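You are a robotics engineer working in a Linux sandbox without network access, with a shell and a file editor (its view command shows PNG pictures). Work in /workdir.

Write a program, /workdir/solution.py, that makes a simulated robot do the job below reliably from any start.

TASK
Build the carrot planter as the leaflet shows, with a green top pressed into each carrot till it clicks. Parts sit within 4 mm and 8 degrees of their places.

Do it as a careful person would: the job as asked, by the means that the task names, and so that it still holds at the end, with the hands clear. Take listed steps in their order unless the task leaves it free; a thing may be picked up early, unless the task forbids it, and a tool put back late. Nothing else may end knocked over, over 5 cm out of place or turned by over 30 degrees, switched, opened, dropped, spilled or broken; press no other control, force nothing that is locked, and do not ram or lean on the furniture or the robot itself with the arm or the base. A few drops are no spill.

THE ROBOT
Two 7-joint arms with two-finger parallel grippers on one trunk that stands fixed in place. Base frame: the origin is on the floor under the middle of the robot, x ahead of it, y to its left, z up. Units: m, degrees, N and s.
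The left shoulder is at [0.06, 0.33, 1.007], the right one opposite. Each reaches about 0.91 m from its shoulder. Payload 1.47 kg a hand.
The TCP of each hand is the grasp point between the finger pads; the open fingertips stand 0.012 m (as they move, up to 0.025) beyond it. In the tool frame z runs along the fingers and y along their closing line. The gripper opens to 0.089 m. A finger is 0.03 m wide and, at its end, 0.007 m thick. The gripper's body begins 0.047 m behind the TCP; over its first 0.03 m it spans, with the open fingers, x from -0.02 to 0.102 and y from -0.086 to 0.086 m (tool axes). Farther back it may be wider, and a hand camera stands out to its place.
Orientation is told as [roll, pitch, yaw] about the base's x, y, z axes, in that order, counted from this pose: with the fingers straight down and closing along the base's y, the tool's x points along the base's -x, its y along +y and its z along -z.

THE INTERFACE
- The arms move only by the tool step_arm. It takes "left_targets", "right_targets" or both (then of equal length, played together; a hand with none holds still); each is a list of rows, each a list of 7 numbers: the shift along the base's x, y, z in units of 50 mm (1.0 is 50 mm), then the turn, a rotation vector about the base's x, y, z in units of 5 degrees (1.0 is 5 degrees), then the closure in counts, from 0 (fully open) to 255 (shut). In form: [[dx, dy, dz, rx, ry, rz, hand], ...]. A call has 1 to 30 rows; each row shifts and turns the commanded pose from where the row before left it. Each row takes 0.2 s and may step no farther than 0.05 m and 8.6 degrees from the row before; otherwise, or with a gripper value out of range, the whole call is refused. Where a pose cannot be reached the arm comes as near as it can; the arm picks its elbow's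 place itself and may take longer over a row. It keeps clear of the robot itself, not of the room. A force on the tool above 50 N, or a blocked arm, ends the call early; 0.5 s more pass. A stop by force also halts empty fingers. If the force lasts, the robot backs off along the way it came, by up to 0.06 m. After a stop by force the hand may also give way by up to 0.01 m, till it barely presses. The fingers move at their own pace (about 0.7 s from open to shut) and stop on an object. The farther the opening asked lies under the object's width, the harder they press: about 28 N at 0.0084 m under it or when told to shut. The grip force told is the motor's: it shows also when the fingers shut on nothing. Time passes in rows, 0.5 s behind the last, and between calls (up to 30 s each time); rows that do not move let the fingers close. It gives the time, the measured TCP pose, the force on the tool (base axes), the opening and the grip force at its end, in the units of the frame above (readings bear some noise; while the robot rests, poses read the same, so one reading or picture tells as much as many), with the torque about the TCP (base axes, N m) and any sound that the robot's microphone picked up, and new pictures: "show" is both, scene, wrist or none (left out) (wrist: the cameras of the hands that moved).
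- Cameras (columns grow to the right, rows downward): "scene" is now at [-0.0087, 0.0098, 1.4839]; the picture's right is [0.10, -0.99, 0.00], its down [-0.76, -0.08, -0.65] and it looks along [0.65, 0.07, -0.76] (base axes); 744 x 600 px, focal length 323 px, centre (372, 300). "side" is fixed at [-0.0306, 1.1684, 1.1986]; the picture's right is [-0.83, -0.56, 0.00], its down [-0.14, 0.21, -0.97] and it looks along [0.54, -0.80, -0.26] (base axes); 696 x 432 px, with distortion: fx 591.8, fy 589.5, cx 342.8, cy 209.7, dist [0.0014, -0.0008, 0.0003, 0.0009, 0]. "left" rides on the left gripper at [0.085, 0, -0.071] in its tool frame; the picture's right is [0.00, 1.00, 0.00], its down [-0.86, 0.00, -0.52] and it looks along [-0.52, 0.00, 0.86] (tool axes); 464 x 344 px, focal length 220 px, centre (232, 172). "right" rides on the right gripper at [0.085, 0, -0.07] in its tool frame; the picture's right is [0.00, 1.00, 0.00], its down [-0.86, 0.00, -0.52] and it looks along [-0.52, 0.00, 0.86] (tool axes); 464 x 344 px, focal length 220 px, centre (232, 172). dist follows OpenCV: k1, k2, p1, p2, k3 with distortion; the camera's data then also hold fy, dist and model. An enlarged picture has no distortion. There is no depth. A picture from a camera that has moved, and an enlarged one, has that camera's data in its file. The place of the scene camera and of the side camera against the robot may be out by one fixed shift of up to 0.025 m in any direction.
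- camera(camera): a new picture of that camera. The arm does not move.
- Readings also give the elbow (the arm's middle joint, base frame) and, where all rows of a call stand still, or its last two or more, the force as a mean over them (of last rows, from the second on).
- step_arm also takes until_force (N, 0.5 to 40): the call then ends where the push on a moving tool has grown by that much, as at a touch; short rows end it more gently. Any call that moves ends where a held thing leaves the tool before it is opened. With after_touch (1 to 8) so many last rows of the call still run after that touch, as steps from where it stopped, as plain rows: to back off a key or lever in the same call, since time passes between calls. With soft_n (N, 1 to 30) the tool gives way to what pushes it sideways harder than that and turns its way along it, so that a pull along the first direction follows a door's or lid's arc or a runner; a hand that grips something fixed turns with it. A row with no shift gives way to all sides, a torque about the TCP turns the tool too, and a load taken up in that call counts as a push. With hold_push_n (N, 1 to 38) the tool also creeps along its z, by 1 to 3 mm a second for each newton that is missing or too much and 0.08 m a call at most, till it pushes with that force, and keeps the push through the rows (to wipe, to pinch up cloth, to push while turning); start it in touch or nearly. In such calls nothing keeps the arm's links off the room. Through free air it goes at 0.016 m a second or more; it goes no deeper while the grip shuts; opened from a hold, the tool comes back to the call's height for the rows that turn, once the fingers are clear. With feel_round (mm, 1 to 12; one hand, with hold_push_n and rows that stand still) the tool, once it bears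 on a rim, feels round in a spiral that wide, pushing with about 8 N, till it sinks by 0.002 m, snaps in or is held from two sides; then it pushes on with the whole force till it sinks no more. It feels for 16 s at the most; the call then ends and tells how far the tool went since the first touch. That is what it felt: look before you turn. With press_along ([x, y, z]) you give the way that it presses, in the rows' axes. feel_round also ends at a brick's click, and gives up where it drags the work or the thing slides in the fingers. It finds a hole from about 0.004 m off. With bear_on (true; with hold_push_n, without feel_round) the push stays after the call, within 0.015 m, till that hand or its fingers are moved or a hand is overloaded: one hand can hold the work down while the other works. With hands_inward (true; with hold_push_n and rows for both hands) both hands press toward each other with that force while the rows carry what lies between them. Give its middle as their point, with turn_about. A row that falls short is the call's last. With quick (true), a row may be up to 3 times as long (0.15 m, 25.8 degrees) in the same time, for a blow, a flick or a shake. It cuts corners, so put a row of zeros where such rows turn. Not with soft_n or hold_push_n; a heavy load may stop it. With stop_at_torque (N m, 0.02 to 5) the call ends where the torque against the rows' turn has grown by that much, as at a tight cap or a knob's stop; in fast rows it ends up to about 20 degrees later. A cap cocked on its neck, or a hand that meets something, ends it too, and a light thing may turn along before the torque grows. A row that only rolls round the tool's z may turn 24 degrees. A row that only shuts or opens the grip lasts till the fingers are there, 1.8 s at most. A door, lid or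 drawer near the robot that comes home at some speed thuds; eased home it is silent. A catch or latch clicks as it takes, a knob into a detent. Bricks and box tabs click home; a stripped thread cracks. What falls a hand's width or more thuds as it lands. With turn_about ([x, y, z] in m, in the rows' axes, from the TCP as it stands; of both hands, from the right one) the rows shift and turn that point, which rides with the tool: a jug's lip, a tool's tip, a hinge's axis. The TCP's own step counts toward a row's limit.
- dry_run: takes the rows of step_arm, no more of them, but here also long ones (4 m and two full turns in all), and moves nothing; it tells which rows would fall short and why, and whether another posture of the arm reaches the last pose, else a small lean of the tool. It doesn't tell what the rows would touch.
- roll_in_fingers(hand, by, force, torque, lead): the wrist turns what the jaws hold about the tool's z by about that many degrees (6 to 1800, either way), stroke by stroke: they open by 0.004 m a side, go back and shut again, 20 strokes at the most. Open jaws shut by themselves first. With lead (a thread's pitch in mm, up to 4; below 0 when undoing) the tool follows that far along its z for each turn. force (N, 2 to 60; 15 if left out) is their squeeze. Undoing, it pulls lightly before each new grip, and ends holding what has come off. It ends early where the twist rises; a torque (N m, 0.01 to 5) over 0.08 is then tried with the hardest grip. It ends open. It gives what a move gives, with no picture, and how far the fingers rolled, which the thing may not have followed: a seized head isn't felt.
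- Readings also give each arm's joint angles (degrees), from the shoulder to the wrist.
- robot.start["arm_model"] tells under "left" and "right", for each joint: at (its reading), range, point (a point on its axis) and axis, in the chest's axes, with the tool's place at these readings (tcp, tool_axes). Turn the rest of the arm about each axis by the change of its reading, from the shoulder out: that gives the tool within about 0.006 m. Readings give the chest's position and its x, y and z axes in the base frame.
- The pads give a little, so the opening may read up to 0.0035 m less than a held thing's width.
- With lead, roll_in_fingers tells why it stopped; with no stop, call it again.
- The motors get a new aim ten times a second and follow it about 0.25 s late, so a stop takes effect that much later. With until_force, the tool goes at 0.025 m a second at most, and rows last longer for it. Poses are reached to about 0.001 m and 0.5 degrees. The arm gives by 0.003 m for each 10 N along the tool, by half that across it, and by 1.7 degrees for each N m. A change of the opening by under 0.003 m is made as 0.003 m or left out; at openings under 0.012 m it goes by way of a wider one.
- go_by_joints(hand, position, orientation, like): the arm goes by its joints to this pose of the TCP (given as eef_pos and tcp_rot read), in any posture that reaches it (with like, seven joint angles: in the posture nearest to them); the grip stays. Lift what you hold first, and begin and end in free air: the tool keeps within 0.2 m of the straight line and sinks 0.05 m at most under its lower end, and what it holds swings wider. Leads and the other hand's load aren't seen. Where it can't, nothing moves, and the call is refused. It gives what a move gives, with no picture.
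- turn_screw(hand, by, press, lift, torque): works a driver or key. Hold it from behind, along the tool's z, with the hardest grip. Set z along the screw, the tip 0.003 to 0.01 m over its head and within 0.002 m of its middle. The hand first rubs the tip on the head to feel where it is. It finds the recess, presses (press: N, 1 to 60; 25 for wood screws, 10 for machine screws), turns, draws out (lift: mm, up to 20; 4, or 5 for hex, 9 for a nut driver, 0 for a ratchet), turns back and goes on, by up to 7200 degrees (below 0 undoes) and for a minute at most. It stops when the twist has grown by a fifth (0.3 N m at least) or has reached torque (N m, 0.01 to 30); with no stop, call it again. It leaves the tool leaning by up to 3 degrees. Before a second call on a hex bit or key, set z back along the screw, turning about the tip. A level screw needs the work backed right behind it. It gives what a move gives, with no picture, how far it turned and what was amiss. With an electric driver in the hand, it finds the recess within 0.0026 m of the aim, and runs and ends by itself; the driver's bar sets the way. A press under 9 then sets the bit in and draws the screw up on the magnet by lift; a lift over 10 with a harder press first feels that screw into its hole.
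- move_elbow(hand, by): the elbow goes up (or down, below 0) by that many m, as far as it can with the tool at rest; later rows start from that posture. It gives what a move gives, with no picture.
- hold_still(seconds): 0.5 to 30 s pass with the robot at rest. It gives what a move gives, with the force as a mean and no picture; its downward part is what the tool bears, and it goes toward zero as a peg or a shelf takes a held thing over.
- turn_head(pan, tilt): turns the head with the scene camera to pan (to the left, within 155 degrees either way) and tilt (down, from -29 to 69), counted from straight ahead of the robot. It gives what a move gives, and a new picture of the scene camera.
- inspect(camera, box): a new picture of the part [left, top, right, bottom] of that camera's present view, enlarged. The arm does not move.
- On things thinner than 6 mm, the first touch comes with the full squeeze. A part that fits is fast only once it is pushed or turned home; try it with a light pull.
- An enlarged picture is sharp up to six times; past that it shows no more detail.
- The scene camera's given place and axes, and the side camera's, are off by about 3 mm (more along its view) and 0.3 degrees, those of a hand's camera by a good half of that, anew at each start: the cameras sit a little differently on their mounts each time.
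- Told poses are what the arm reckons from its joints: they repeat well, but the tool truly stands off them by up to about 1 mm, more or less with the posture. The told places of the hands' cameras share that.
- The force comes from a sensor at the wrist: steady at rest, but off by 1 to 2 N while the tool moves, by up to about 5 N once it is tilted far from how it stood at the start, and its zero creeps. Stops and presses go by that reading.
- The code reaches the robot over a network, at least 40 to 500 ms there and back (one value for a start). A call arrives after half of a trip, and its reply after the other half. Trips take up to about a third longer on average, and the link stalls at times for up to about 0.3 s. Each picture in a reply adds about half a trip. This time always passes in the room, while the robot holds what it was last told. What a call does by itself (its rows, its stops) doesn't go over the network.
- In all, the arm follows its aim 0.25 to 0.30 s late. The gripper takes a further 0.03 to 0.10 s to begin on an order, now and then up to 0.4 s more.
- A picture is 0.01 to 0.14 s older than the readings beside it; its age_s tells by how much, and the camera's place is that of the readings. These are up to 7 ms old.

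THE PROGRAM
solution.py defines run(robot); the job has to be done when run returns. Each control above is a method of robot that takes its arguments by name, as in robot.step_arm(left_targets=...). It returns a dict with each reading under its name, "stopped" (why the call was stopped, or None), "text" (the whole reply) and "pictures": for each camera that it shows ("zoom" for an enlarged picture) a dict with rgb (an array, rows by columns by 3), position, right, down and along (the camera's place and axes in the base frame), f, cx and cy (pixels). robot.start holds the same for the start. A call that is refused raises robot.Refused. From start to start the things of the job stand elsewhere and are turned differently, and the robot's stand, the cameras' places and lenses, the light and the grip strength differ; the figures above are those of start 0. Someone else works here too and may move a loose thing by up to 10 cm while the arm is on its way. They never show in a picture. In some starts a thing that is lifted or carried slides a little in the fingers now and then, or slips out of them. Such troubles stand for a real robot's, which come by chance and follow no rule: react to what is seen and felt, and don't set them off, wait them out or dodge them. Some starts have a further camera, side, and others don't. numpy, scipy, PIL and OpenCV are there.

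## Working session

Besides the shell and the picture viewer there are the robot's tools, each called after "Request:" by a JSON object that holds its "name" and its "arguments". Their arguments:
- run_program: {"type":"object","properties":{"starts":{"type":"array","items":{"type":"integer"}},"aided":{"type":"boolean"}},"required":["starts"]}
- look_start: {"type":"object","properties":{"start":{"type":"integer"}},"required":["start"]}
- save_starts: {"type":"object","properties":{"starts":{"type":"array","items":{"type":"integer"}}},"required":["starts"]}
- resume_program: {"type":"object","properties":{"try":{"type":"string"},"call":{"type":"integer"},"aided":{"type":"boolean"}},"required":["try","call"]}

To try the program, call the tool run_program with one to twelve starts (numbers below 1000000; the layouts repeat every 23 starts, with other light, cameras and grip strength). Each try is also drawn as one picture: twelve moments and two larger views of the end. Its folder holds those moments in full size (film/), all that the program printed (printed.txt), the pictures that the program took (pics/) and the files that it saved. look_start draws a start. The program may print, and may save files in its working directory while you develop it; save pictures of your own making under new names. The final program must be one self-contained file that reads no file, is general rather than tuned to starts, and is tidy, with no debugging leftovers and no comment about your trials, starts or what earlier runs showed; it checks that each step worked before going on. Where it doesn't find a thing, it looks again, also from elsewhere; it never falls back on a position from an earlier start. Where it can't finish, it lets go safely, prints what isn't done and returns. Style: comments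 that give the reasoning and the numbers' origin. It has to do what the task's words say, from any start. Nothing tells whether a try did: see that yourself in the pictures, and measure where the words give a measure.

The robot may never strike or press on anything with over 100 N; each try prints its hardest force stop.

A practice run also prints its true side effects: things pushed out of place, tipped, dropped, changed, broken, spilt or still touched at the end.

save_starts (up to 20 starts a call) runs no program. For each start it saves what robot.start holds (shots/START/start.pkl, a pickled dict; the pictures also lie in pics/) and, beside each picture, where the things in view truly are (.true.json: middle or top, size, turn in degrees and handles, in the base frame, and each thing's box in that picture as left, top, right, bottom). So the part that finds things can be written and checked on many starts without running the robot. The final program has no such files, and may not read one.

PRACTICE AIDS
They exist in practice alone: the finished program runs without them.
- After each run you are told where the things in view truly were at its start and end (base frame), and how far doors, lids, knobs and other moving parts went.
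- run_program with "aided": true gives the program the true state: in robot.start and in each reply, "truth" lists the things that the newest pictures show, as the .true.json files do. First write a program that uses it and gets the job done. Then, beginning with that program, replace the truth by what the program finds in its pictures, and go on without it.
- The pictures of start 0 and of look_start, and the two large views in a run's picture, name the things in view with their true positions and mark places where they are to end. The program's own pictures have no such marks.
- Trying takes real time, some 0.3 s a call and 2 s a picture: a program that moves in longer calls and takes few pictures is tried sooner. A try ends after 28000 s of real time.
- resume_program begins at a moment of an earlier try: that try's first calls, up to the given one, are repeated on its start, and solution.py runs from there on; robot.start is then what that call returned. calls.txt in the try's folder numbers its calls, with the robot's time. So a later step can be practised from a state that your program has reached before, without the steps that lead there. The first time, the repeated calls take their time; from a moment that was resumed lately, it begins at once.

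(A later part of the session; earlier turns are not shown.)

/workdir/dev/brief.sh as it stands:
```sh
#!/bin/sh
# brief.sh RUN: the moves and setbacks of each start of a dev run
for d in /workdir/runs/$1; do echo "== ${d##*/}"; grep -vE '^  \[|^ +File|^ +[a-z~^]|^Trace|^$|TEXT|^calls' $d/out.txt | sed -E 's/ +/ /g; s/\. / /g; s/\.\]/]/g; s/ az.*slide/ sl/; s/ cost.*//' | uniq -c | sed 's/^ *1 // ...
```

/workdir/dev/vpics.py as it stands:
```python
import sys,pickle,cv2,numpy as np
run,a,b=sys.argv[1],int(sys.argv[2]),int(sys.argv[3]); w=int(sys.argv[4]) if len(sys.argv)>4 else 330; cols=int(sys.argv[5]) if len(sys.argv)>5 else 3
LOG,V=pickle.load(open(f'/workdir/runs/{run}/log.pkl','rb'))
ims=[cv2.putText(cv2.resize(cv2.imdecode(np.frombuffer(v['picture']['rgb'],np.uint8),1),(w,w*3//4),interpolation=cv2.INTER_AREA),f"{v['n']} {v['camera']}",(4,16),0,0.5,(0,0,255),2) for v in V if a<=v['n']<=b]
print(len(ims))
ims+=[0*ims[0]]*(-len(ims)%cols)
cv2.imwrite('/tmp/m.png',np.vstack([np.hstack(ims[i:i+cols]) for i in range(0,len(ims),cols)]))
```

```bash
cd /workdir && ls runs/055_start22 runs/055_start22/film; cat src/30_models.py | sed -n 1,233p
```

```text
runs/055_start22:
calls.txt
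film
film.png
log.pkl
out.txt
pics
printed.txt
solution.py
states.pkl

runs/055_start22/film:
00_0s.png
01_21s.png
02_84s.png
03_107s.png
04_185s.png
05_234s.png
06_415s.png
07_531s.png
08_767s.png
09_1001s.png
10_1353s.png
11_1451s.png
# ----------------------------------------------------------------------------------------------------------
# The kit and its parts. All sizes were measured in enlarged pictures taken from several sides.
# ----------------------------------------------------------------------------------------------------------

def rectangle(x, y, half_x, half_y, z):
    return np.array([(x + a * half_x, y + b * half_y, z) for a, b in ((-1, -1), (1, -1), (1, 1), (-1, 1))], float)


def circle(x, y, radius, z, corners=20):
    a = np.arange(corners) * 2 * np.pi / corners
    return np.column_stack([x + radius * np.cos(a), y + radius * np.sin(a), np.full(corners, z)])


def turned(profile):
    """Corners of a convex lathe shape, from its (z, radius) pairs."""
    return np.vstack([circle(0, 0, radius, z, 32) for z, radius in profile])


def slab(outline, half_x):
    """Corners of a flat convex piece, from its (y, z) outline."""
    return np.array([(x, y, z) for y, z in outline for x in (-half_x, half_x)], float)


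def corners(solid):
    return apply(solid[:, :4], np.array(list(itertools.product((-1, 1), repeat=3))) * solid[:3, 4])


def surface(pieces, count):
    """Random points on the outside of convex pieces, and their normals."""
    hulls = [ConvexHull(piece) for piece in pieces]
    triangles = np.vstack([hull.points[hull.simplices] for hull in hulls])
    areas = np.linalg.norm(np.cross(*np.diff(triangles, axis=1).swapaxes(0, 1)), axis=1)
    chosen = RANDOM.choice(len(areas), count, p=areas / areas.sum())
    points = np.einsum("ni,nij->nj", RANDOM.dirichlet(np.ones(3), count), triangles[chosen])
    normals = np.vstack([hull.equations[:, :3] for hull in hulls])[chosen]
    outside = np.all([((points + 0.3 * normals) @ hull.equations[:, :3].T + hull.equations[:, 3]).max(1) > 0
                      for hull in hulls], 0)
    return points[outside], normals[outside]


def evenly(rows, count):
    """So many of the rows, each as far as can be from those before."""
    chosen, distance = [0], np.inf
    while len(chosen) < count:
        distance = np.minimum(distance, np.linalg.norm(rows - rows[chosen[-1]], axis=1))
        chosen.append(distance.argmax())
    return rows[chosen]


class Shape:
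    """A thing as solids (to keep clear of), convex pieces (its outline) and closed lines on its faces."""

    def __init__(self, solids, pieces, lines):
        self.solids, self.pieces = np.array(solids), pieces
        marks = []
        for line, facing in lines:
            for a, b in zip(line, np.roll(line, -1, 0)):
                length = np.linalg.norm(b - a)
                count = max(1, int(length / (2.5 if length < 40 else 7)))
                marks += [(a + (b - a) * (i + 0.5) / count, unit(b - a), facing) for i in range(count)]
        self.marks = np.array(marks, float).reshape(-1, 3, 3)


TABLE_Z, BASE_Z, POST_Z, SOCKET_Z, RACK_Z = -8.0, 16.0, 82.0, 40.0, 10.0
MIDDLE_Y, SOCKET_Y = 20.0, -147.0
HOLE_YS = 42.0 * np.arange(-2, 3)
TABLE = box((-295, 560), (-625, 625), (-70, TABLE_Z))
MAT = box((-245, 85), (-410, 410), (-30, 0))
# Fixed blocks as (x, y, half x, half y, top): the base, its socket for the sign, the racks of the side and end
# panels, the sign's stand, and the two blocks with spare holes for tops and carrots.
BLOCKS = [(0, 0, 50, 175, BASE_Z), (0, SOCKET_Y, 13.9, 13.9, SOCKET_Z), (-115, 0, 34.7, 125.3, RACK_Z),
          (-130, 290, 15.7, 72.2, RACK_Z), (45, -290, 17.7, 17.7, 22), (-77.5, -305, 50.4, 77.9, 12),
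          (7.5, 305, 55, 82.4, 32)]


def kit_shape():
    solids = [TABLE, MAT] + [box((x - a, x + a), (y - b, y + b), (-20, z)) for x, y, a, b, z in BLOCKS]
    lines = [rectangle(*sizes) for sizes in BLOCKS + [(-80, 0, 165, 410, 0), (0, SOCKET_Y, 5.6, 5.6, SOCKET_Z)]]
    lines += [circle(0, MIDDLE_Y + y, 6.05, BASE_Z) for y in HOLE_YS]
    for (x, y, _, _, z), radius in zip(BLOCKS[-2:], (3.9, 10.55)):
        lines += [circle(x + 32.5 * (-1) ** i, y + 30 * i, radius, z) for i in range(-2, 3)]
    post = [(15, 112), (22.35, 112), (22.35, 117.1), (29.65, 117.1), (29.65, 112), (37, 112), (37, 134), (15, 134),
            (15, 126.65), (20.05, 126.65), (20.05, 119.35), (15, 119.35)]
    for a, b in itertools.product((-1, 1), repeat=2):
        solids.append(block((26 * a, MIDDLE_Y + 123 * b, POST_Z / 2), (11, 11, POST_Z / 2)))
        lines.append(np.array([(a * x, MIDDLE_Y + b * y, POST_Z) for x, y in post]))
    solids += [box((-232, -172), (y - 5, y + 5), (0, 12)) for y in (-105, 105)]
    return Shape(solids, [], [(line, EZ) for line in lines])


KIT = kit_shape()
# The leaflet is an A3 card with a printed frame. It leans back on a prop; its origin is on the table below it.
LEAN = pose(R=rot(EY, 30))
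LEAFLET = Shape([*placed(LEAN, box((-1.5, 10), (-212, 212), (3, 310))[None]),
                 box((3, 185), (-212, 212), (-5, 4)), box((90, 185), (-150, 150), (0, 150))], [],
                [(apply(LEAN, [(0, -y, low), (0, y, low), (0, y, high), (0, -y, high)]), -LEAN[:3, 0])
                 for y, low, high in ((210, 6.5, 306.5), (201, 14, 275))])
# The table stands in a corner, with a second table on its left.
ROOM = np.array([box((-2000, 1000), (-900, -606), (-800, 2000)), box((540, 900), (-900, 2000), (-800, 2000)),
                 box((-80, 560), (625, 2000), (-70, 10)), box((-80, 560), (800, 2000), (0, 120))])


def ramp(value, low, high):
    return np.clip((value - low) / (high - low), 0, 1)


# Colour classes, from 0 to 1. Each camera is first balanced so that the kit's wood reads as WOOD.
WOOD = np.array([175, 147, 103])


def orange(r, g, b):
    """Shaded wood is nearly as saturated as a carrot, but yellower; an overexposed carrot is yellower too."""
    return ramp(g / r - 0.15 * ramp(g, 100, 140), 0.66, 0.58) * ramp(b / g, 0.56, 0.44) * ramp(r, 45, 75)


def green(r, g, b):
    return ramp(g / (np.maximum(r, b) + 3), 1.15, 1.4)


def white(r, g, b):
    """Bluer than the table, brighter and less blue than the mat."""
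    return ramp(b / r, 0.74, 0.82) * ramp(b / r - r / 500, 0.88, 0.78) * ramp(r, 65, 95)


def shade(r, g, b):
    return ramp(r, 105, 80) * ramp(b / r, 1, 0.9)


def brown(r, g, b):
    """The soil board is duller than a carrot, and redder in hue (0.5 to 0.65) than the wood (up to 0.42)."""
    return ramp((r - g) / np.maximum(r - b, 1), 0.42, 0.48) * ramp(r - b, 6, 14) * ramp(r - b, 100, 80)


def black(r, g, b):
    return ramp(np.maximum(r, np.maximum(g, b)), 60, 35)


def wooden(r, g, b):
    return ramp(b / r, 0.8, 0.7) * ramp(r, 40, 60) * ramp(np.abs(g / r - 0.8), 0.22, 0.14)


class Kind(Shape):
    """A sort of part. Its frame is the kit's when it is built in, with the origin at the middle of its foot.

    `same` are the turns about its middle that leave it looking the same, `rests` the ways it may lie about,
    and `paint` tells which of the `colours` a point of its surface has, or -1 where there is a hole.
    """

    def __init__(self, name, colours, solids, pieces, lines, same, rests, paint=lambda x, y, z: 0 * x):
        super().__init__(solids, pieces, lines)
        self.name, self.colours, self.rests = name, colours, np.array(rests)
        self.corners = np.vstack(pieces)
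        self.middle = EZ * self.corners[:, 2].max() / 2
        self.radius = np.linalg.norm(self.corners - self.middle, axis=1).max()
        self.same = np.array([self.at(self.middle, R) for R in [np.eye(3)] + same])
        points, normals = surface(pieces, 6000)
        self.points = evenly(points, 40)
        # Patches of the surface: their middles, their normals scaled by their areas, and their colours.
        samples = np.column_stack([points, 5 * normals, 1000 * paint(*points.T)])[paint(*points.T) >= 0]
        patches, labels = kmeans2(samples, evenly(samples, 140), minit="matrix")
        middles, normals, areas = patches[:, :3], patches[:, 3:6] / 5, 160 * np.bincount(labels) / len(labels)
        self.skin = middles - 0.5 * normals, normals * areas[:, None]
        self.coats = np.round(patches[:, 6] / 1000).astype(int)

    def at(self, middle, R):
        return pose(middle - R @ self.middle, R)


def panel_kind(name, half, rests):
    """A white board, 6 by 54 mm in section, whose edges are chamfered by 1.5 mm at the top and the foot."""
    rims = [rectangle(0, 0, 3 - cut, half - cut, z) for cut, z in ((1.2, 0), (0, 1.5), (0, 52.5), (1.2, 54))]
    faces = [(np.array([(3 * x, y, z) for y, z in ((-half, 1.5), (half, 1.5), (half, 52.5), (-half, 52.5))]), x * EX)
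             for x in (-1, 1)]
    return Kind(name, [white], [box((-3, 3), (-half, half), (0, 54))], [np.vstack(rims)], faces, HALF_TURNS, rests)


def soil_kind():
    solids = [box((-29, 29), (-111.1, 111.1), (0, 8)), box((-14, 14), (-129, 129), (0, 8))]
    side = np.array([(14, -129), (14, -111.1), (29, -111.1), (29, 111.1), (14, 111.1), (14, 129)])
    lines = [(line, facing) for z, facing in ((0, -EZ), (8, EZ))
             for line in [np.column_stack([np.vstack([side, -side]), np.full(12, z)])]
             + [circle(0, y, 14.75, z, 24) for y in HOLE_YS]]
    return Kind("soil board", [brown], solids, [corners(s) for s in solids], lines, HALF_TURNS, [UPRIGHT, FLAT],
                lambda x, y, z: -1 * (np.hypot(x, y - HOLE_YS[:, None]).min(0) < 15))


def carrot_kind():
    heights, radii = np.transpose(CARROT_PROFILE)
    solids = [block(z * EZ, (0, 0, 2), np.interp(z, heights, radii)) for z in (5, 13, 22, 32, 43, 55, 68, 82)]
    solids.append(block(93 * EZ, (4.5, 4.5, 0), 7))
    crown = [(circle(0, 0, radius, 100), EZ) for radius in (3.8, radii[-1])]
    return Kind("carrot", [orange], solids, [turned(CARROT_PROFILE)], crown, [], [rot(EY, 85), UPRIGHT, rot(EY, 180)])


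def top_kind():
    side = np.array([(0, 13), (5.3, 13), (9.2, 20), (13.2, 30), (15.4, 39), (16, 45), (15.3, 49), (13.6, 50.6),
                     (11.5, 49.7), (8.5, 46.3), (5.4, 41.5), (0, 28)])
    middle = np.array([(5.3, 13), (5.4, 41.5), (4.3, 50), (2.7, 56), (1.2, 59.3), (0, 60)])
    leaves = [side, side * (-1, 1), np.vstack([middle, middle * (-1, 1)])]
    pieces = [turned([(0, 2.6), (1, 3.5), (10, 3.5)]), turned([(10, 7), (13, 7)])] + [slab(leaf, 4) for leaf in leaves]
    solids = [rod(3.5 * EZ, 10 * EZ, 3.5), block(11.5 * EZ, (5, 5, 0), 1.8), box((-4, 4), (-4.5, 4.5), (13, 60))]
    solids += [block((0, 7.6 * y, 32.5), (2, 2.6, 16.5), 2, rot(EX, -17 * y)) for y in (-1, 1)]
    return Kind("top", [green], solids, pieces, [], HALF_TURNS[2:], [rot(EY, 93), UPRIGHT, rot(EX, 74)])


def sign_kind():
    solids = [box((-5, 5), (-5, 5), (0, 86)), box((-5, 5), (-36, 36), (85, 127))]
    faces = [(np.array([(5 * x, y, z) for y, z in ((-33, 88), (33, 88), (33, 124), (-33, 124))]), x * EX)
             for x in (-1, 1)]
    return Kind("sign", [wooden, black], solids, [corners(s) for s in solids], faces, HALF_TURNS[2:], [FLAT, UPRIGHT],
                lambda x, y, z: (np.abs(y) < 33) & (np.abs(z - 106) < 18))


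HALF_TURNS = [rot(axis, 180) for axis in np.eye(3)]
UPRIGHT, FLAT = np.eye(3), rot(EY, 90)
CARROT_PROFILE = [(0, 2.3), (1.2, 3.2), (8, 5), (17, 6.95), (25, 8.45), (35, 10.05), (45, 11.4), (55, 12.55),
                  (65, 13.4), (75, 14.05), (83, 14.4), (88, 14.5), (92, 14.1), (95, 13.35), (98, 11.9), (100, 9.9)]
SIDE_PANEL = panel_kind("side panel", 116, [UPRIGHT, FLAT])
END_PANEL = panel_kind("end panel", 19.4, [UPRIGHT, FLAT, rot(EX, 30), rot(EX, 60), rot(EX, 90)])
SOIL, CARROT, TOP, SIGN = soil_kind(), carrot_kind(), top_kind(), sign_kind()

# Where the parts belong, in the leaflet's order. A carrot's tip ends 8 mm down a hole of the base.
PLACES = {SIDE_PANEL: [pose((x, MIDDLE_Y, BASE_Z)) for x in (26, -26)],
          END_PANEL: [pose((0, MIDDLE_Y + y, BASE_Z), rot(EZ, 90)) for y in (-123, 123)],
          SOIL: [pose((0, MIDDLE_Y, BASE_Z + 54))],
          CARROT: [pose((0, MIDDLE_Y + y, 8)) for y in HOLE_YS],
          TOP: [pose((0, MIDDLE_Y + y, 98)) for y in HOLE_YS],
          SIGN: [pose((0, SOCKET_Y, BASE_Z))]}
# The slots of the racks. They are looked at first, and count only if the pictures show the part there.
SLOTS = {SIDE_PANEL: [(-92, 0, 0), (-138, 0, 0)], END_PANEL: [(-130, 250, 0), (-130, 330, 0)],
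         SOIL: [(-202.3, 0, 12)], SIGN: [(45, -290, 0)]}
```

```bash
cd /workdir && python dev/vpics.py 055_start22 120 150 400 3
```

```text
12
```

View /tmp/m.png

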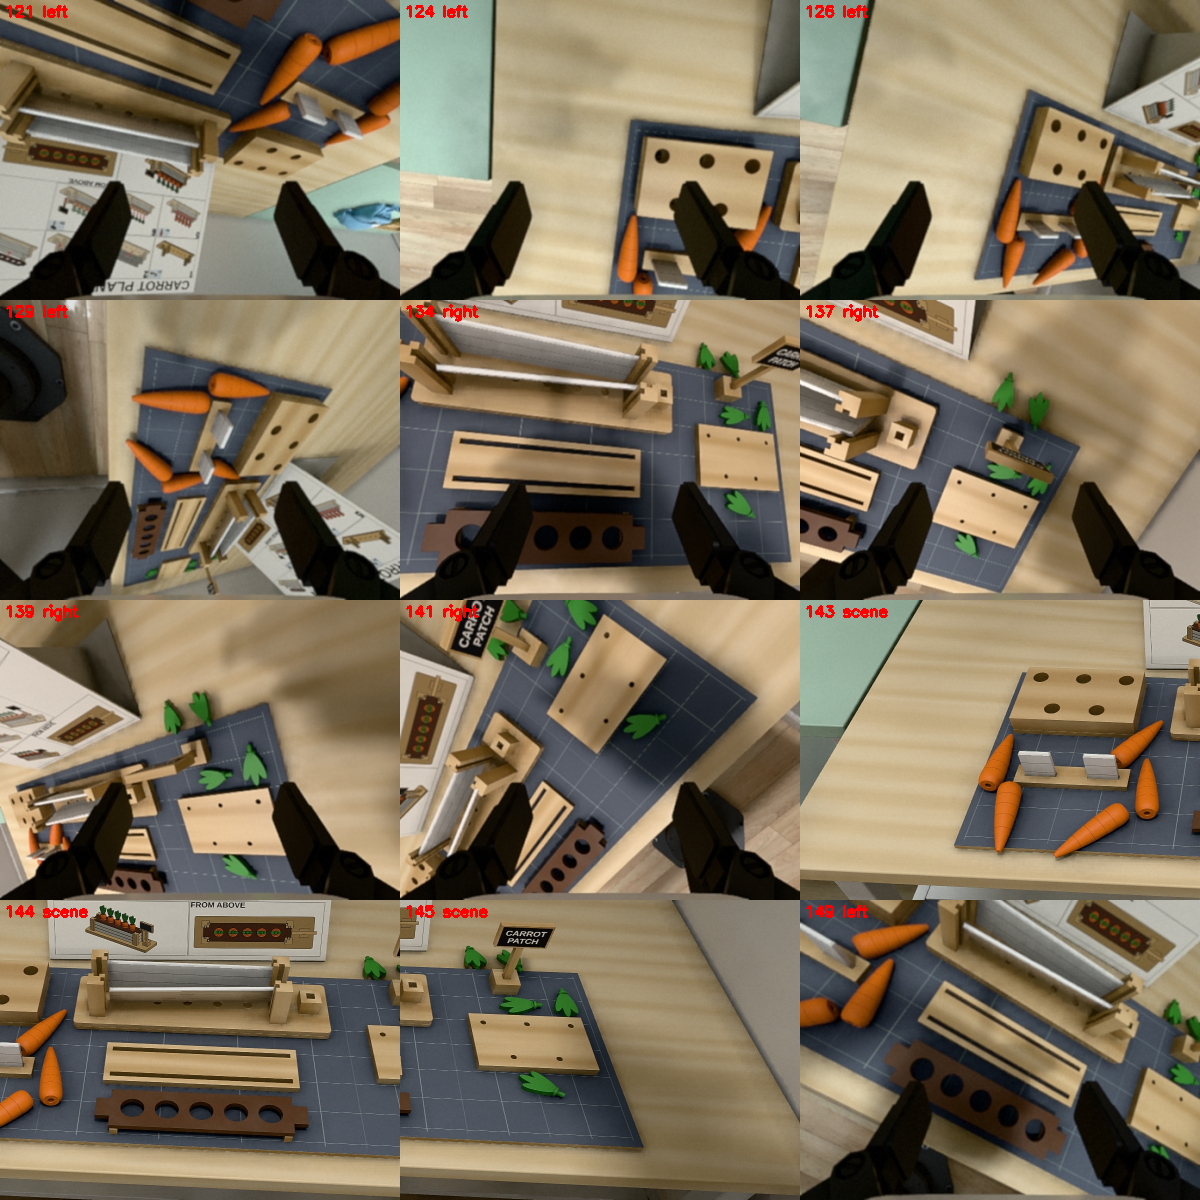

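```bash
cd /workdir && grep -h "LET GO carrot" runs/055_*/out.txt -H | sed 's/runs.055_//; s/.out.txt//'; for s in 13 18 17; do dev/brief.sh 055_start$s | awk '!(/SHOVE/ && ++n>6)' | cut -c1-90 | head -70; done
```

```text
start12:LET GO carrot [-223.  190.   62.]
start12:LET GO carrot [-237.  188.   65.]
start13:LET GO carrot [-63. 353.  72.]
start13:LET GO carrot [-79.  90. 172.]
start14:LET GO carrot [ 46. 396.  79.]
start14:LET GO carrot [-161.  226.  153.]
start17:LET GO carrot [-207.  215.   62.]
start17:LET GO carrot [ 22.  46. 202.]
start18:LET GO carrot [-15.  27. 155.]
start18:LET GO carrot [129. 270. 135.]
start19:LET GO carrot [ 44. 300. 167.]
start19:LET GO carrot [ 17.  13. 197.]
start21:LET GO carrot [ 11. 195. 165.]
start21:LET GO carrot [  3.  61. 167.]
== 055_start13
38 side panel [-92 -0 28] l w6 d13.0 o0 tilt 20>20 sl 0
71 side panel [-137 -0 28] l w6 d13.0 o-0 tilt 10>10 sl 0
LET GO side panel [-36 20 149]
Setback: let go
114 SHOVE side panel [-85 19 13] by [-53 -69 0] t0 turn 25 c20 198.8
125 side panel [-90 -36 13] l w54 d2.0 o0 tilt 0>90 sl 52
Setback: the side panel isn't seen in its place
Setback: no side panel is seen that can be taken
210 side panel [-25 21 88] l w6 d13.0 o-0 tilt 16>10 sl 0
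241 end panel [-130 250 28] r w6 d5.0 o-0 tilt 30>30 sl 29
276 end panel [-130 330 28] l w6 d5.0 o0 tilt 2>0 sl 26
LET GO end panel [-62 247 137]
Setback: let go
319 end panel [-341 150 25] r w6 d5.0 o0 tilt 62>60 sl 31
Setback: the end panel is not where it was
357 end panel [-90 296 20] l w6 d5.0 o0 tilt 10>80 sl 34
385 soil board [-202 -0 16] l w58 d8.0 o0 tilt 20>20 sl 0
LET GO soil board [-23 14 118]
Setback: let go
427 soil board [-23 15 86] l w58 d8.0 o0 tilt 20>20 sl 0
458 carrot [-64 382 12] l w29 d5.0 o0 tilt 62>30 sl 0
LET GO carrot [-63 353 72]
Setback: let go
497 carrot [-211 216 13] l w29 d10.0 o-8 tilt 6>80 sl 0
LET GO carrot [-79 90 172]
Setback: let go
539 carrot [ 71 414 11] l w29 d10.0 o0 tilt 36>80 sl 5
570 carrot [-227 331 13] r w29 d5.0 o0 tilt 57>30 sl 0
610 carrot [-62 361 13] l w29 d5.0 o-8 tilt 7>80 sl 0
670 carrot [ 80 223 13] l w29 d5.0 o0 tilt 35>90 sl 10
     11 Setback: no carrot is seen that can be taken
RuntimeError: limit
== 055_start18
32 side panel [-92 -0 27] r w6 d13.0 o-0 tilt 10>10 sl 0
LET GO side panel [-35 11 172]
Setback: let go
73 side panel [-143 -0 27] r w6 d13.0 o-0 tilt 12>10 sl 0
105 side panel [-98 0 15] r w54 d2.0 o0 tilt 4>90 sl 52
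140 end panel [-130 330 28] l w6 d5.0 o0 tilt 1>0 sl 26
REFUSED 154 the end panel has left the fingers
Setback: the end panel has left the fingers
187 end panel [-130 250 27] l w6 d5.0 o0 tilt 0>0 sl 26
220 ASIDE end panel [-13 199 3] l w54 d2.0 o0 tilt 4>0 sl 0
241 end panel [-135 460 -5] l w39 d2.0 o-12 tilt 49>40 sl 34
LET GO end panel [-71 174 133]
Setback: let go
284 ASIDE end panel [-60 95 13] l w54 d2.0 o-7 tilt 44>10 sl 2
304 end panel [-150 480 -4] l w39 d2.0 o-12 tilt 60>30 sl 31
Setback: the end panel isn't seen in its place
      4 Setback: no end panel is seen that can be taken
479 ASIDE sign [ 45 -290 64] r w72 d10.0 o0 tilt 90>0 sl 5
502 end panel [ 43 -285 103] r w6 d5.0 o-0 tilt 47>40 sl 29
Setback: the end panel is not where it was
534 end panel [ -62 -478 3] r w39 d6.0 o-7 tilt 2>60 sl 34
Setback: the jaws haven't closed well on the end panel
576 end panel [ -60 -478 5] r w39 d6.0 o-7 tilt 12>50 sl 34
Setback: the end panel is not where it was
Setback: no end panel is seen that can be taken
637 soil board [-202 -0 16] r w58 d8.0 o0 tilt 0>0 sl 0
LET GO soil board [-202 -0 66]
Setback: let go
678 soil board [-202 -0 16] r w58 d8.0 o-0 tilt 10>10 sl 0
713 carrot [-92 350 13] l w29 d10.0 o-8 tilt 9>80 sl 0
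745 carrot [-159 186 13] r w29 d5.0 o0 tilt 36>50 sl 2
LET GO carrot [-15 27 155]
Setback: let go
795 carrot [-251 218 11] r w29 d5.0 o-8 tilt 17>80 sl 0
REFUSED 804 the carrot has left the fingers
Setback: the carrot has left the fingers
832 carrot [-82 220 13] l w29 d5.0 o0 tilt 21>80 sl 5
862 carrot [156 320 4] l w29 d5.0 o-8 tilt 17>100 sl 12
LET GO carrot [129 270 135]
Setback: let go
902 carrot [124 239 5] l w29 d5.0 o-8 tilt 28>80 sl 0
931 ASIDE carrot [110 -11 31] r w22 d6.0 o-0 tilt 28>15 sl 0
952 carrot [-194 200 13] l w29 d5.0 o0 tilt 55>30 sl 0
      3 Setback: no carrot is seen that can be taken
RuntimeError: limit
== 055_start17
34 side panel [-92 -0 28] r w6 d13.0 o0 tilt 20>20 sl 0
LET GO side panel [-89 2 82]
Setback: let go
69 SHOVE side panel [-142 0 27] by [-47 29 0] t6 turn 11 c9 117.1
79 SHOVE side panel [-115 2 22] by [ 9 -23 0] t1 turn 10 c18 164.6
Setback: the side panel isn't seen where it was left
119 side panel [-332 14 12] l w6 d13.0 o0 tilt 71>40 sl 0
Setback: the side panel is not where it was
157 SHOVE side panel [-131 5 25] by [ -3 127 0] t0 turn 1 c20 351.4
Setback: the side panel isn't seen where it was left
199 SHOVE side panel [-130 107 25] by [48 1 0] t1 turn 13 c14 470.4
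210 SHOVE side panel [-114 -1 21] by [ 18 -25 0] t3 turn 1 c17 523.5
Setback: the side panel isn't seen where it was left
258 side panel [-340 275 26] r w6 d13.0 o0 tilt 78>40 sl 0
Setback: the side panel is not where it was
297 side panel [-107 0 31] l w6 d13.0 o0 tilt 50>20 sl 0
Setback: the left hand met something
336 SHOVE side panel [-134 -1 28] by [-87 -79 0] t10 turn 3 c10 815.5
Setback: the side panel isn't seen where it was left
388 side panel [-102 122 30] l w6 d13.0 o0 tilt 48>20 sl 0
Setback: the jaws haven't closed well on the side panel
Setback: the side panel is not where it was
Setback: the side panel is not where it was
506 side panel [-142 -1 27] r w6 d13.0 o0 tilt 22>20 sl 0
535 side panel [-107 8 12] l w54 d2.0 o7 tilt 11>90 sl 52
Setback: the side panel is not where it was
572 side panel [-103 -1 29] l w6 d13.0 o0 tilt 36>20 sl 0
605 end panel [-130 250 28] l w6 d5.0 o0 tilt 1>0 sl 26
637 end panel [-129 331 28] l w6 d5.0 o-0 tilt 28>30 sl 29
LET GO end panel [-111 242 87]
Setback: let go
678 end panel [-92 237 8] l w39 d2.0 o-7 tilt 13>80 sl 31
Setback: the end panel sits too awry in the fingers
737 end panel [-93 238 9] l w39 d2.0 o-7 tilt 12>80 sl 31
769 soil board [-202 -0 16] r w58 d8.0 o-0 tilt 30>30 sl 0
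LET GO soil board [-19 17 124]
Setback: let go
812 soil board [-20 15 86] r w58 d8.0 o0 tilt 30>30 sl 0
840 carrot [-213 273 13] l w29 d10.0 o-8 tilt 5>80 sl 0
868 carrot [-213 217 13] l w29 d5.0 o-8 tilt 41>70 sl 0
LET GO carrot [-207 215 62]
Setback: let go
908 carrot [-86 382 13] l w29 d5.0 o0 tilt 56>30 sl 0
943 carrot [-202 219 13] l w29 d5.0 o0 tilt 38>70 sl 5
992 ASIDE carrot [-49 400 12] l w18 d6.0 o0 tilt 20>5 sl 0
1012 carrot [-210 1 12] l w29 d5.0 o0 tilt 45>40 sl 2
1060 carrot [139 364 4] l w29 d5.0 o8 tilt 27>60 sl 10
LET GO carrot [ 22 46 202]
Setback: let go
1104 ASIDE carrot [91 92 11] l w26 d6.0 o10 tilt 24>35 sl 0
1124 carrot [-210 -21 12] r w29 d5.0 o0 tilt 45>40 sl 2
1157 ASIDE top [ -12 -372 6] r w60 d3.5 o-6 tilt 3>3 sl 0
1176 top [-150 -181 6] r w32 d3.5 o0 tilt 3>90 sl 0
1229 ASIDE top [-157 -286 6] r w60 d3.5 o0 tilt 3>3 sl 0
1249 top [-196 -199 6] r w32 d3.5 o0 tilt 3>90 sl 0
1303 ASIDE top [ 34 -370 6] r w14 d3.5 o11 tilt 7>7 sl 0
1323 top [-151 -181 6] l w32 d3.5 o0 tilt 3>90 sl 0
1376 ASIDE sign [ 45 -290 64] r w72 d10.0 o0 tilt 91>0 sl 5
1398 ASIDE top [ 110 -277 -1] r w33 d3.5 o4 tilt 20>23 sl 5
1415 top [-196 -341 6] r w32 d3.5 o0 tilt 3>90 sl 0
1469 ASIDE top [ -7 -265 6] r w33 d3.5 o4 tilt 3>3 sl 0
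1489 top [-211 -21 6] r w32 d3.5 o0 tilt 3>90 sl 0
LET GO top [-222 -14 69]
Setback: let go
1532 top [-230 -13 6] r w32 d3.5 o0 tilt 3>90 sl 0
LET GO top [-234 -17 59]
Setback: let go
RuntimeError: limit
```

```bash
cd /workdir && cat src/50_rig.py
```

```text
# ----------------------------------------------------------------------------------------------------------
# Moving and looking
# ----------------------------------------------------------------------------------------------------------

class Setback(Exception):
    """Something went wrong that a fresh look and another try may mend."""


class Refusal(Setback):
    """The robot has refused a call, and nothing has moved."""


class Part:
    """One part: its pose T (None while unknown), and its place in the planter once it is built in.

    A `doubtful` pose only says where to look first. `tries` lists the hand and the pinch of each attempt since the
    part came to lie where it does.
    """

    def __init__(self, kind, T):
        self.kind, self.T, self.place = kind, T, None
        self.tries, self.shoves, self.clicked, self.doubtful = [], 0, False, True

    @property
    def solids(self):
        return placed(self.T, self.kind.solids)

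    @property
    def middle(self):
        return apply(self.T, self.kind.middle)


class Rig:
    """The robot among the parts. All poses that go in and out are in the kit's frame."""

    def __init__(self, robot, parts):
        self.robot, self.readings, self.parts = robot, robot.start, parts
        self.calibration, self.room = Calibration(), ROOM
        # What the hands were last told, in the base frame: rows count from there and not from where they are.
        self.aims, self.closure = {hand: self.told(hand) for hand in HANDS}, dict.fromkeys(HANDS, 0)
        # For a hand that holds a part: the part, and its pose in the tool's frame.
        self.held = {}
        self.snapped, self.lenses = False, dict(robot.start["pictures"])

    def call(self, control, **arguments):
        try:
            reply = getattr(self.robot, control)(**arguments)
        except self.robot.Refused as refusal:
            raise Refusal(f"{control} was refused: {refusal}") from None
        if "left_eef_pos" in reply:
            self.readings = reply
            self.snapped |= any(sound in reply["text"].partition("heard:")[2] for sound in ("snap", "click"))
            for hand, (part, seat) in self.held.items():
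                part.T = self.tool(hand) @ seat
                if self.opening(hand) < EMPTY or "left the tool" in (reply["stopped"] or ""):
                    self.held, self.aims, part.T = {}, {side: self.told(side) for side in HANDS}, None
                    # Any grasp may slip, so none is barred for it; the tries still count toward varying the next.
                    part.tries = [(side, None) for side, _ in part.tries]
                    raise Setback(f"the {part.kind.name} has left the fingers")
        return reply

    def told(self, hand):
        R = Rotation.from_euler("xyz", self.readings[hand + "_tcp_rot"], degrees=True).as_matrix() @ FINGERS_DOWN
        return pose(1000 * np.array(self.readings[hand + "_eef_pos"]), R)

    def tool(self, hand):
        return self.calibration.base @ self.told(hand)

    def aim(self, hand):
        return self.calibration.base @ self.aims[hand]

    def joints(self, hand):
        return np.array(self.readings[hand + "_joint angles"], float)

    def opening(self, hand):
        return 1000 * self.readings[hand + "_opening"]

    def force(self, hand):
        return self.calibration.base[:3, :3] @ self.readings[hand + "_ft_force"]

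    def frames(self, hand, joints):
        return self.calibration.base @ link_frames(hand, joints)

    def body(self, hand, joints=None):
        """The solids of an arm with its hand, as it stands or at the given joint angles."""
        frames = self.frames(hand, self.joints(hand) if joints is None else joints)
        return np.concatenate([arm_solids(hand, frames), placed(self.calibration.base, COLUMN[hand]),
                               placed(self.tool(hand) if joints is None else frames[4],
                                      hand_solids(self.opening(hand)))])

    def occupant(self, place):
        return next((part for part in self.parts if part.place is place), None)

    def others(self, *left_out):
        return [part.solids for part in self.parts if part.T is not None and part not in left_out]

    def scenery(self, *left_out):
        """All solids but the arms and the given parts."""
        return np.concatenate([KIT.solids, self.room, placed(self.calibration.base, TRUNK), *self.others(*left_out)])

    def clearance(self, hand, joints, obstacles, carried=None):
        """How far the arm, and the solids that it carries, stay from the obstacles and from the arm itself."""
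        frames = self.frames(hand, joints)
        links = arm_solids(hand, frames)
        column = np.broadcast_to(placed(self.calibration.base, COLUMN[hand]), links[:, :1].shape)
        inner = placed(inv(frames[4]), np.concatenate([column, links[:, :7]], 1))
        least = np.minimum(gaps(links, obstacles, 50) - 10, gaps(inner, hand_solids(60), 40))
        if carried is not None:
            least = np.minimum(least, gaps(placed(frames[4], carried), obstacles, 30))
        return least

    def posture(self, hand, way, obstacles, near):
        """The cheapest joint angles for a row of tool poses that are to be passed in straight lines, and the cost."""
        chain, cost = [], 0.0
        for T in way:
            family = postures(hand, inv(self.calibration.base) @ T)
            if not len(family):
                return None, np.inf
            if chain:
                jumps = np.linalg.norm(chain[-1][:, None] - family, axis=2)
                cost = cost + np.where(jumps.min(1) > 60, np.inf, (jumps.min(1) / 30) ** 2)
                chain.append(family[jumps.argmin(1)])
            else:
                chain.append(evenly(family, 50))
        chain = np.array(chain)
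        spare = np.minimum(chain - JOINT_LOW, JOINT_HIGH - chain).min(0)
        obstacles = np.concatenate([obstacles, self.body(OTHER[hand], np.append(REST, 0))])
        clear = self.clearance(hand, chain.reshape(-1, 7), obstacles).reshape(len(way), -1).min(0)
        cost += 3 * np.sum(ramp(spare, 22, 0) ** 2, 1) + np.where(clear < 5, np.inf, 4 * ramp(clear, 35, 5))
        cost += np.linalg.norm(chain[0] - near, axis=1) / 120
        # A high elbow stays off the table, and one on its own side out of the scene camera's view.
        _, outward, up = ((link_frames(hand, chain[0])[1][:, :3, 3] - SHOULDER[hand]) * np.sign(SHOULDER[hand])).T
        cost += 2 * ramp(up, 150, -100) + 2 * ramp(outward, -50, -220)
        # To bend the wrist backward, the arm has to pass close by a singular posture.
        cost += 2 * ramp(chain[0, :, 5], 25, 5)
        return chain[:, cost.argmin()], cost.min()

    def route(self, hand, goal):
        """Joint angles to pass on the way to the goal: the shortest free path through ever more random stops."""
        part, seat = self.held.get(hand, (None, None))
        obstacles = np.concatenate([self.scenery(part), self.body(OTHER[hand])])
        carried = np.concatenate([hand_solids(self.opening(hand))] + ([placed(seat, part.kind.solids)] if part else []))
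        middle = np.append(apply(seat, part.kind.middle) if part else np.zeros(3), 1)
        ends = np.array([self.joints(hand), goal])
        at_ends, tools = self.clearance(hand, ends, obstacles, carried), self.frames(hand, ends)[4]
        if at_ends[1] < 1:
            return None

        def free(joints):
            # The ends may be tight; away from them the margin grows.
            margin = np.min(at_ends - 2 + 0.5 * np.abs(joints[:, None] - ends).max(2), 1).clip(max=berth)
            # A part is carried low and well clear of the table's edge, so that it comes to no harm if it should slip.
            x, y, z, _ = (self.frames(hand, np.vstack([ends, joints]))[4] @ middle).T
            low = ((x > min(10 * berth - 350, x[:2].min() - 12)) & (np.abs(y) < 600) & (z < z[:2].max() + 110))[2:]
            return (self.clearance(hand, joints, obstacles, carried) >= margin) & (low | (part is None))

        def stop(scatter):
            share = np.clip(RANDOM.uniform(-0.2, 1.2), 0, 1)
            joints = ends[0] + share * (ends[1] - ends[0]) + RANDOM.normal(0, scatter, 7)
            T = self.frames(hand, joints)[4]
            T[:3, 3] = (tools[0] + share * (tools[1] - tools[0]))[:3, 3] + RANDOM.normal(0, 2 * scatter, 3)
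            family = postures(hand, inv(self.calibration.base) @ raised(T, RANDOM.uniform(0, 100 + 2 * scatter)))
            return family[np.argsort(np.linalg.norm(family - joints, axis=1))[:1]]

        # The berth that is given to things and to the table's edge is wide at first, and shrinks if need be.
        stops, passable = ends, {}
        for berth, scatter in itertools.product((22, 17, 12), (3, 10, 20, 35, 50, 70)):
            lengths = np.linalg.norm(stops[:, None] - stops, axis=2)
            lengths += 25 + lengths ** 2 / 500
            while len(passable) < 8 * len(stops):
                for (i, j), verdict in passable.items():
                    lengths[i, j] = lengths[j, i] = lengths[i, j] * verdict
                previous, path = dijkstra(lengths, indices=1, return_predecessors=True)[1], [0]
                while previous[path[-1]] >= 0:
                    path.append(previous[path[-1]])
                if len(path) == 1:
                    break
                for i, j in itertools.pairwise(path):
                    if (i, j) not in passable:
                        line = np.linspace(stops[i], stops[j], int(np.abs(stops[i] - stops[j]).max() / 2) + 3)
                        passable[i, j] = free(line[2::6]).all() and free(line).all()
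                    if not passable[i, j]:
                        break
                else:
                    return stops[path[1:]]
            more = np.vstack([ends] + [stop(scatter) for _ in range(40)])
            stops = np.vstack([stops, more[2:][free(more)[2:]]])
        return None

    def swing(self, hand, goal):
        """Goes straight in the joints.

        go_by_joints refuses a stretch that bulges, sinks or tilts its load too much, or else takes a detour that
        is blind to the room. So the way is cut up until each stretch is well within those limits.
        """
        start = self.joints(hand)
        tools = link_frames(hand, np.linspace(start, goal, 9))[4]
        points, reply = tools[:, :3, 3], None
        turn = sum(difference(A, B)[1] for A, B in itertools.pairwise(tools))
        if (max(turn, *np.abs(goal - start)) < 85 and points[:, 2].min() > points[::8, 2].min() - 35
                and np.linalg.norm(points - np.linspace(points[0], points[-1], 9), axis=1).max() < 150):
            euler = Rotation.from_matrix(tools[-1, :3, :3] @ FINGERS_DOWN).as_euler("xyz", degrees=True)
            try:
                reply = self.call("go_by_joints", hand=hand, position=(points[-1] / 1000).tolist(),
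                                  orientation=euler.tolist(), like=goal.tolist())
            except Refusal:
                if np.abs(goal - start).max() < 8:
                    raise
        if reply is None:
            self.swing(hand, start + RANDOM.uniform(0.4, 0.6) * (goal - start))
            self.swing(hand, goal)
        elif reply["stopped"]:
            self.aims[hand] = self.told(hand)
            raise Setback(f"the {hand} arm was stopped: {reply['stopped']}")
        else:
            self.aims[hand] = tools[-1]

    def follow(self, hand, goal):
        """Goes to the joint angles through free air, if there is a way."""
        path = self.route(hand, goal) if np.abs(goal - self.joints(hand)).max() > 0.3 else []
        for joints in [] if path is None else path:
            self.swing(hand, joints)
        return path is not None

    def travel(self, hand, goal):
        """The same, with the other arm making way if it has to."""
        if not (self.follow(hand, goal) or self.rest(OTHER[hand]) and self.follow(hand, goal)):
            raise Setback(f"the {hand} arm finds no free way")

    def rest(self, hand):
        """Folds an arm up over its shoulder, out of the other's way and of the scene camera's view."""
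        if np.abs(self.joints(hand)[:6] - REST).max() < 8:
            return True
        rolls = sorted((-90, 0, 90), key=lambda roll: abs(roll - self.joints(hand)[6]))
        return any(self.follow(hand, np.append(REST, roll)) for roll in rolls)

    def make_room(self, hand, chain):
        """Takes the other arm away if it stands near any of the postures that this one is about to take."""
        if self.clearance(hand, chain, self.body(OTHER[hand]), hand_solids(FULL_OPENING)).min() < 29:
            self.rest(OTHER[hand])

    def glide(self, hand, T, pace=20.0, **options):
        """Moves the tool straight to T, by `pace` in each row of 0.2 s. Tells whether it got there unstopped."""
        start, end = self.aims[hand], inv(self.calibration.base) @ T
        shift = end[:3, 3] - start[:3, 3]
        turn = Rotation.from_matrix(end[:3, :3] @ start[:3, :3].T).as_rotvec(degrees=True)
        count = min(30, int(max(np.linalg.norm(shift) / pace, np.linalg.norm(turn) / min(pace, 6))) + 1)
        # The robot rounds each row to 0.1 mm, which must not add up.
        steps = np.diff(np.round(np.linspace(0, shift, count + 1), 1), axis=0)
        rows = [[*(step / 50).tolist(), *(turn / count / 5).tolist(), self.closure[hand]] for step in steps]
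        stopped = self.call("step_arm", **{hand + "_targets": rows}, **options)["stopped"]
        if stopped:
            share = np.clip((self.told(hand) - start)[:3, 3] @ shift / (shift @ shift + 1e-6), 0, 1)
            end = pose(start[:3, 3] + share * shift, self.told(hand)[:3, :3] if turn @ turn > 1 else end[:3, :3])
        self.aims[hand] = end
        return not stopped

    def lower(self, hand, by, pace, **options):
        return self.glide(hand, raised(self.aim(hand), -by), pace, **options)

    def trim(self, hand, T, points):
        """Brings some points of the tool's frame right over or under the spots that the pose T gives them.

        The arm only moves in steps of about 1 mm and half a degree, but a mix of both moves the points finer.
        """
        turns = Rotation.from_rotvec(list(itertools.product((0, -0.5, 0.5, -1, 1), repeat=3)), degrees=True)
        for _ in range(3):
            now, goal, aim = self.told(hand), inv(self.calibration.base) @ T, self.aims[hand]
            misses = apply(goal, points) - now[:3, 3] - points @ now[:3, :3].T @ turns.inv().as_matrix()
            shifts = np.round(misses.mean(1))
            slants = np.degrees((turns * Rotation.from_matrix(now[:3, :3] @ goal[:3, :3].T)).magnitude())
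            costs = np.linalg.norm((misses - shifts[:, None]) * (1, 1, 0.3), axis=2).max(1) + 0.15 * slants
            best = costs.argmin()
            if costs[0] < costs[best] + 0.15 and not shifts[0, :2].any():
                break
            aim = pose(aim[:3, 3] + shifts[best], turns[best].as_matrix() @ aim[:3, :3])
            self.glide(hand, self.calibration.base @ aim)

    def jaws(self, hand, opening):
        self.closure[hand] = int(round(255 * np.clip(1 - opening / FULL_OPENING, 0, 1)))
        self.call("step_arm", **{hand + "_targets": [[0] * 6 + [self.closure[hand]]]})

    def view(self, camera, picture):
        return View(picture, self.calibration.camera_pose(camera, picture),
                    np.concatenate([self.room, *map(self.body, HANDS)]), self.calibration.balance(camera))

    def outlook(self, camera):
        """A view from where the camera is now, good for its geometry only: the picture in it is an old one."""
        view = self.view(camera, self.lenses[camera])
        if camera in HANDS:
            view.T = self.tool(camera) @ CAMERA_ON_HAND @ self.calibration.mounts[camera]
        return view

    def photograph(self, camera, points=None, learn=False):
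        """A new view, registered on the kit; enlarged about the points, if any are given."""
        if points is None:
            picture = self.call("camera", camera=camera)["pictures"][camera]
        else:
            outlook = self.outlook(camera)
            pixels, scale = outlook.project(points)
            # Some of the surroundings come along, for their edges tell where the camera is.
            margin = 35 * np.median(scale)
            low, high = np.clip([pixels.min(0) - margin, pixels.max(0) + margin], 0, outlook.size)
            half = outlook.size / 2 * max(1 / 6, *((high - low) / outlook.size))
            centre = np.clip((low + high) / 2, half, outlook.size - half)
            corners = np.round([*(centre - half), *(centre + half)]).astype(int).tolist()
            picture = self.call("inspect", camera=camera, box=corners)["pictures"]["zoom"]
        view = self.view(camera, picture)
        self.calibration.register(camera, view, self.scenery(), learn)
        return view

    def aim_camera(self, hand, points, distance, dislike, left_out=()):
        """Brings a hand's camera to where it sees the points, from a direction with little `dislike`."""
        turns = grid(np.arange(0, 360, 12), np.arange(5, 76, 10)).reshape(-1, 2)
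        R = rot(EZ, turns[:, 0]) @ rot(EY, turns[:, 1])
        target, outward, scenery = points.mean(0), R[:, :, 2], self.scenery(*left_out)
        obstacles = np.concatenate([scenery, self.body(OTHER[hand])])
        blocked = np.mean([first_hit(point, outward, obstacles) < distance for point in points], 0)
        # The points are to show above the picture's middle, since the fingers cover its lower part.
        R = R[:, None] @ rot(EZ, np.arange(0, 360, 30)) @ rot(EX, 180 - 12)
        tools = (pose(target + distance * outward[:, None], R) @ inv(CAMERA_ON_HAND)).reshape(-1, 4, 4)
        costs = np.repeat(dislike(outward) + 12 * blocked, R.shape[1]) + RANDOM.random(len(tools))
        costs += 20 * ramp(stretch(hand, inv(self.calibration.base) @ tools), 560, 660) + 20 * (tools[:, 2, 2] > 0.2)
        # Arms that have to cross seldom find a way.
        apart = (tools - self.tool(OTHER[hand]))[:, 1] @ (0, 0, -150, 1) * np.sign(SHOULDER[hand][1])
        costs += 6 * ramp(apart, 100, -50)
        obstacles, order = np.concatenate([self.scenery(), self.body(OTHER[hand])]), np.argsort(costs)[:500]
        order = order[gaps(placed(tools[order], hand_solids(FULL_OPENING)), obstacles, 40) > 35]
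        options = []
        for i in order[:30]:
            chain, cost = self.posture(hand, [tools[i]], obstacles, self.joints(hand))
            if cost < np.inf:
                options.append((cost + costs[i], chain[0]))
        for _ in range(3):
            if not options:
                break
            joints = min(options, key=lambda option: option[0])[1]
            if self.follow(hand, joints):
                return True
            options = [option for option in options if np.linalg.norm(option[1] - joints) > 50]
        return False
```

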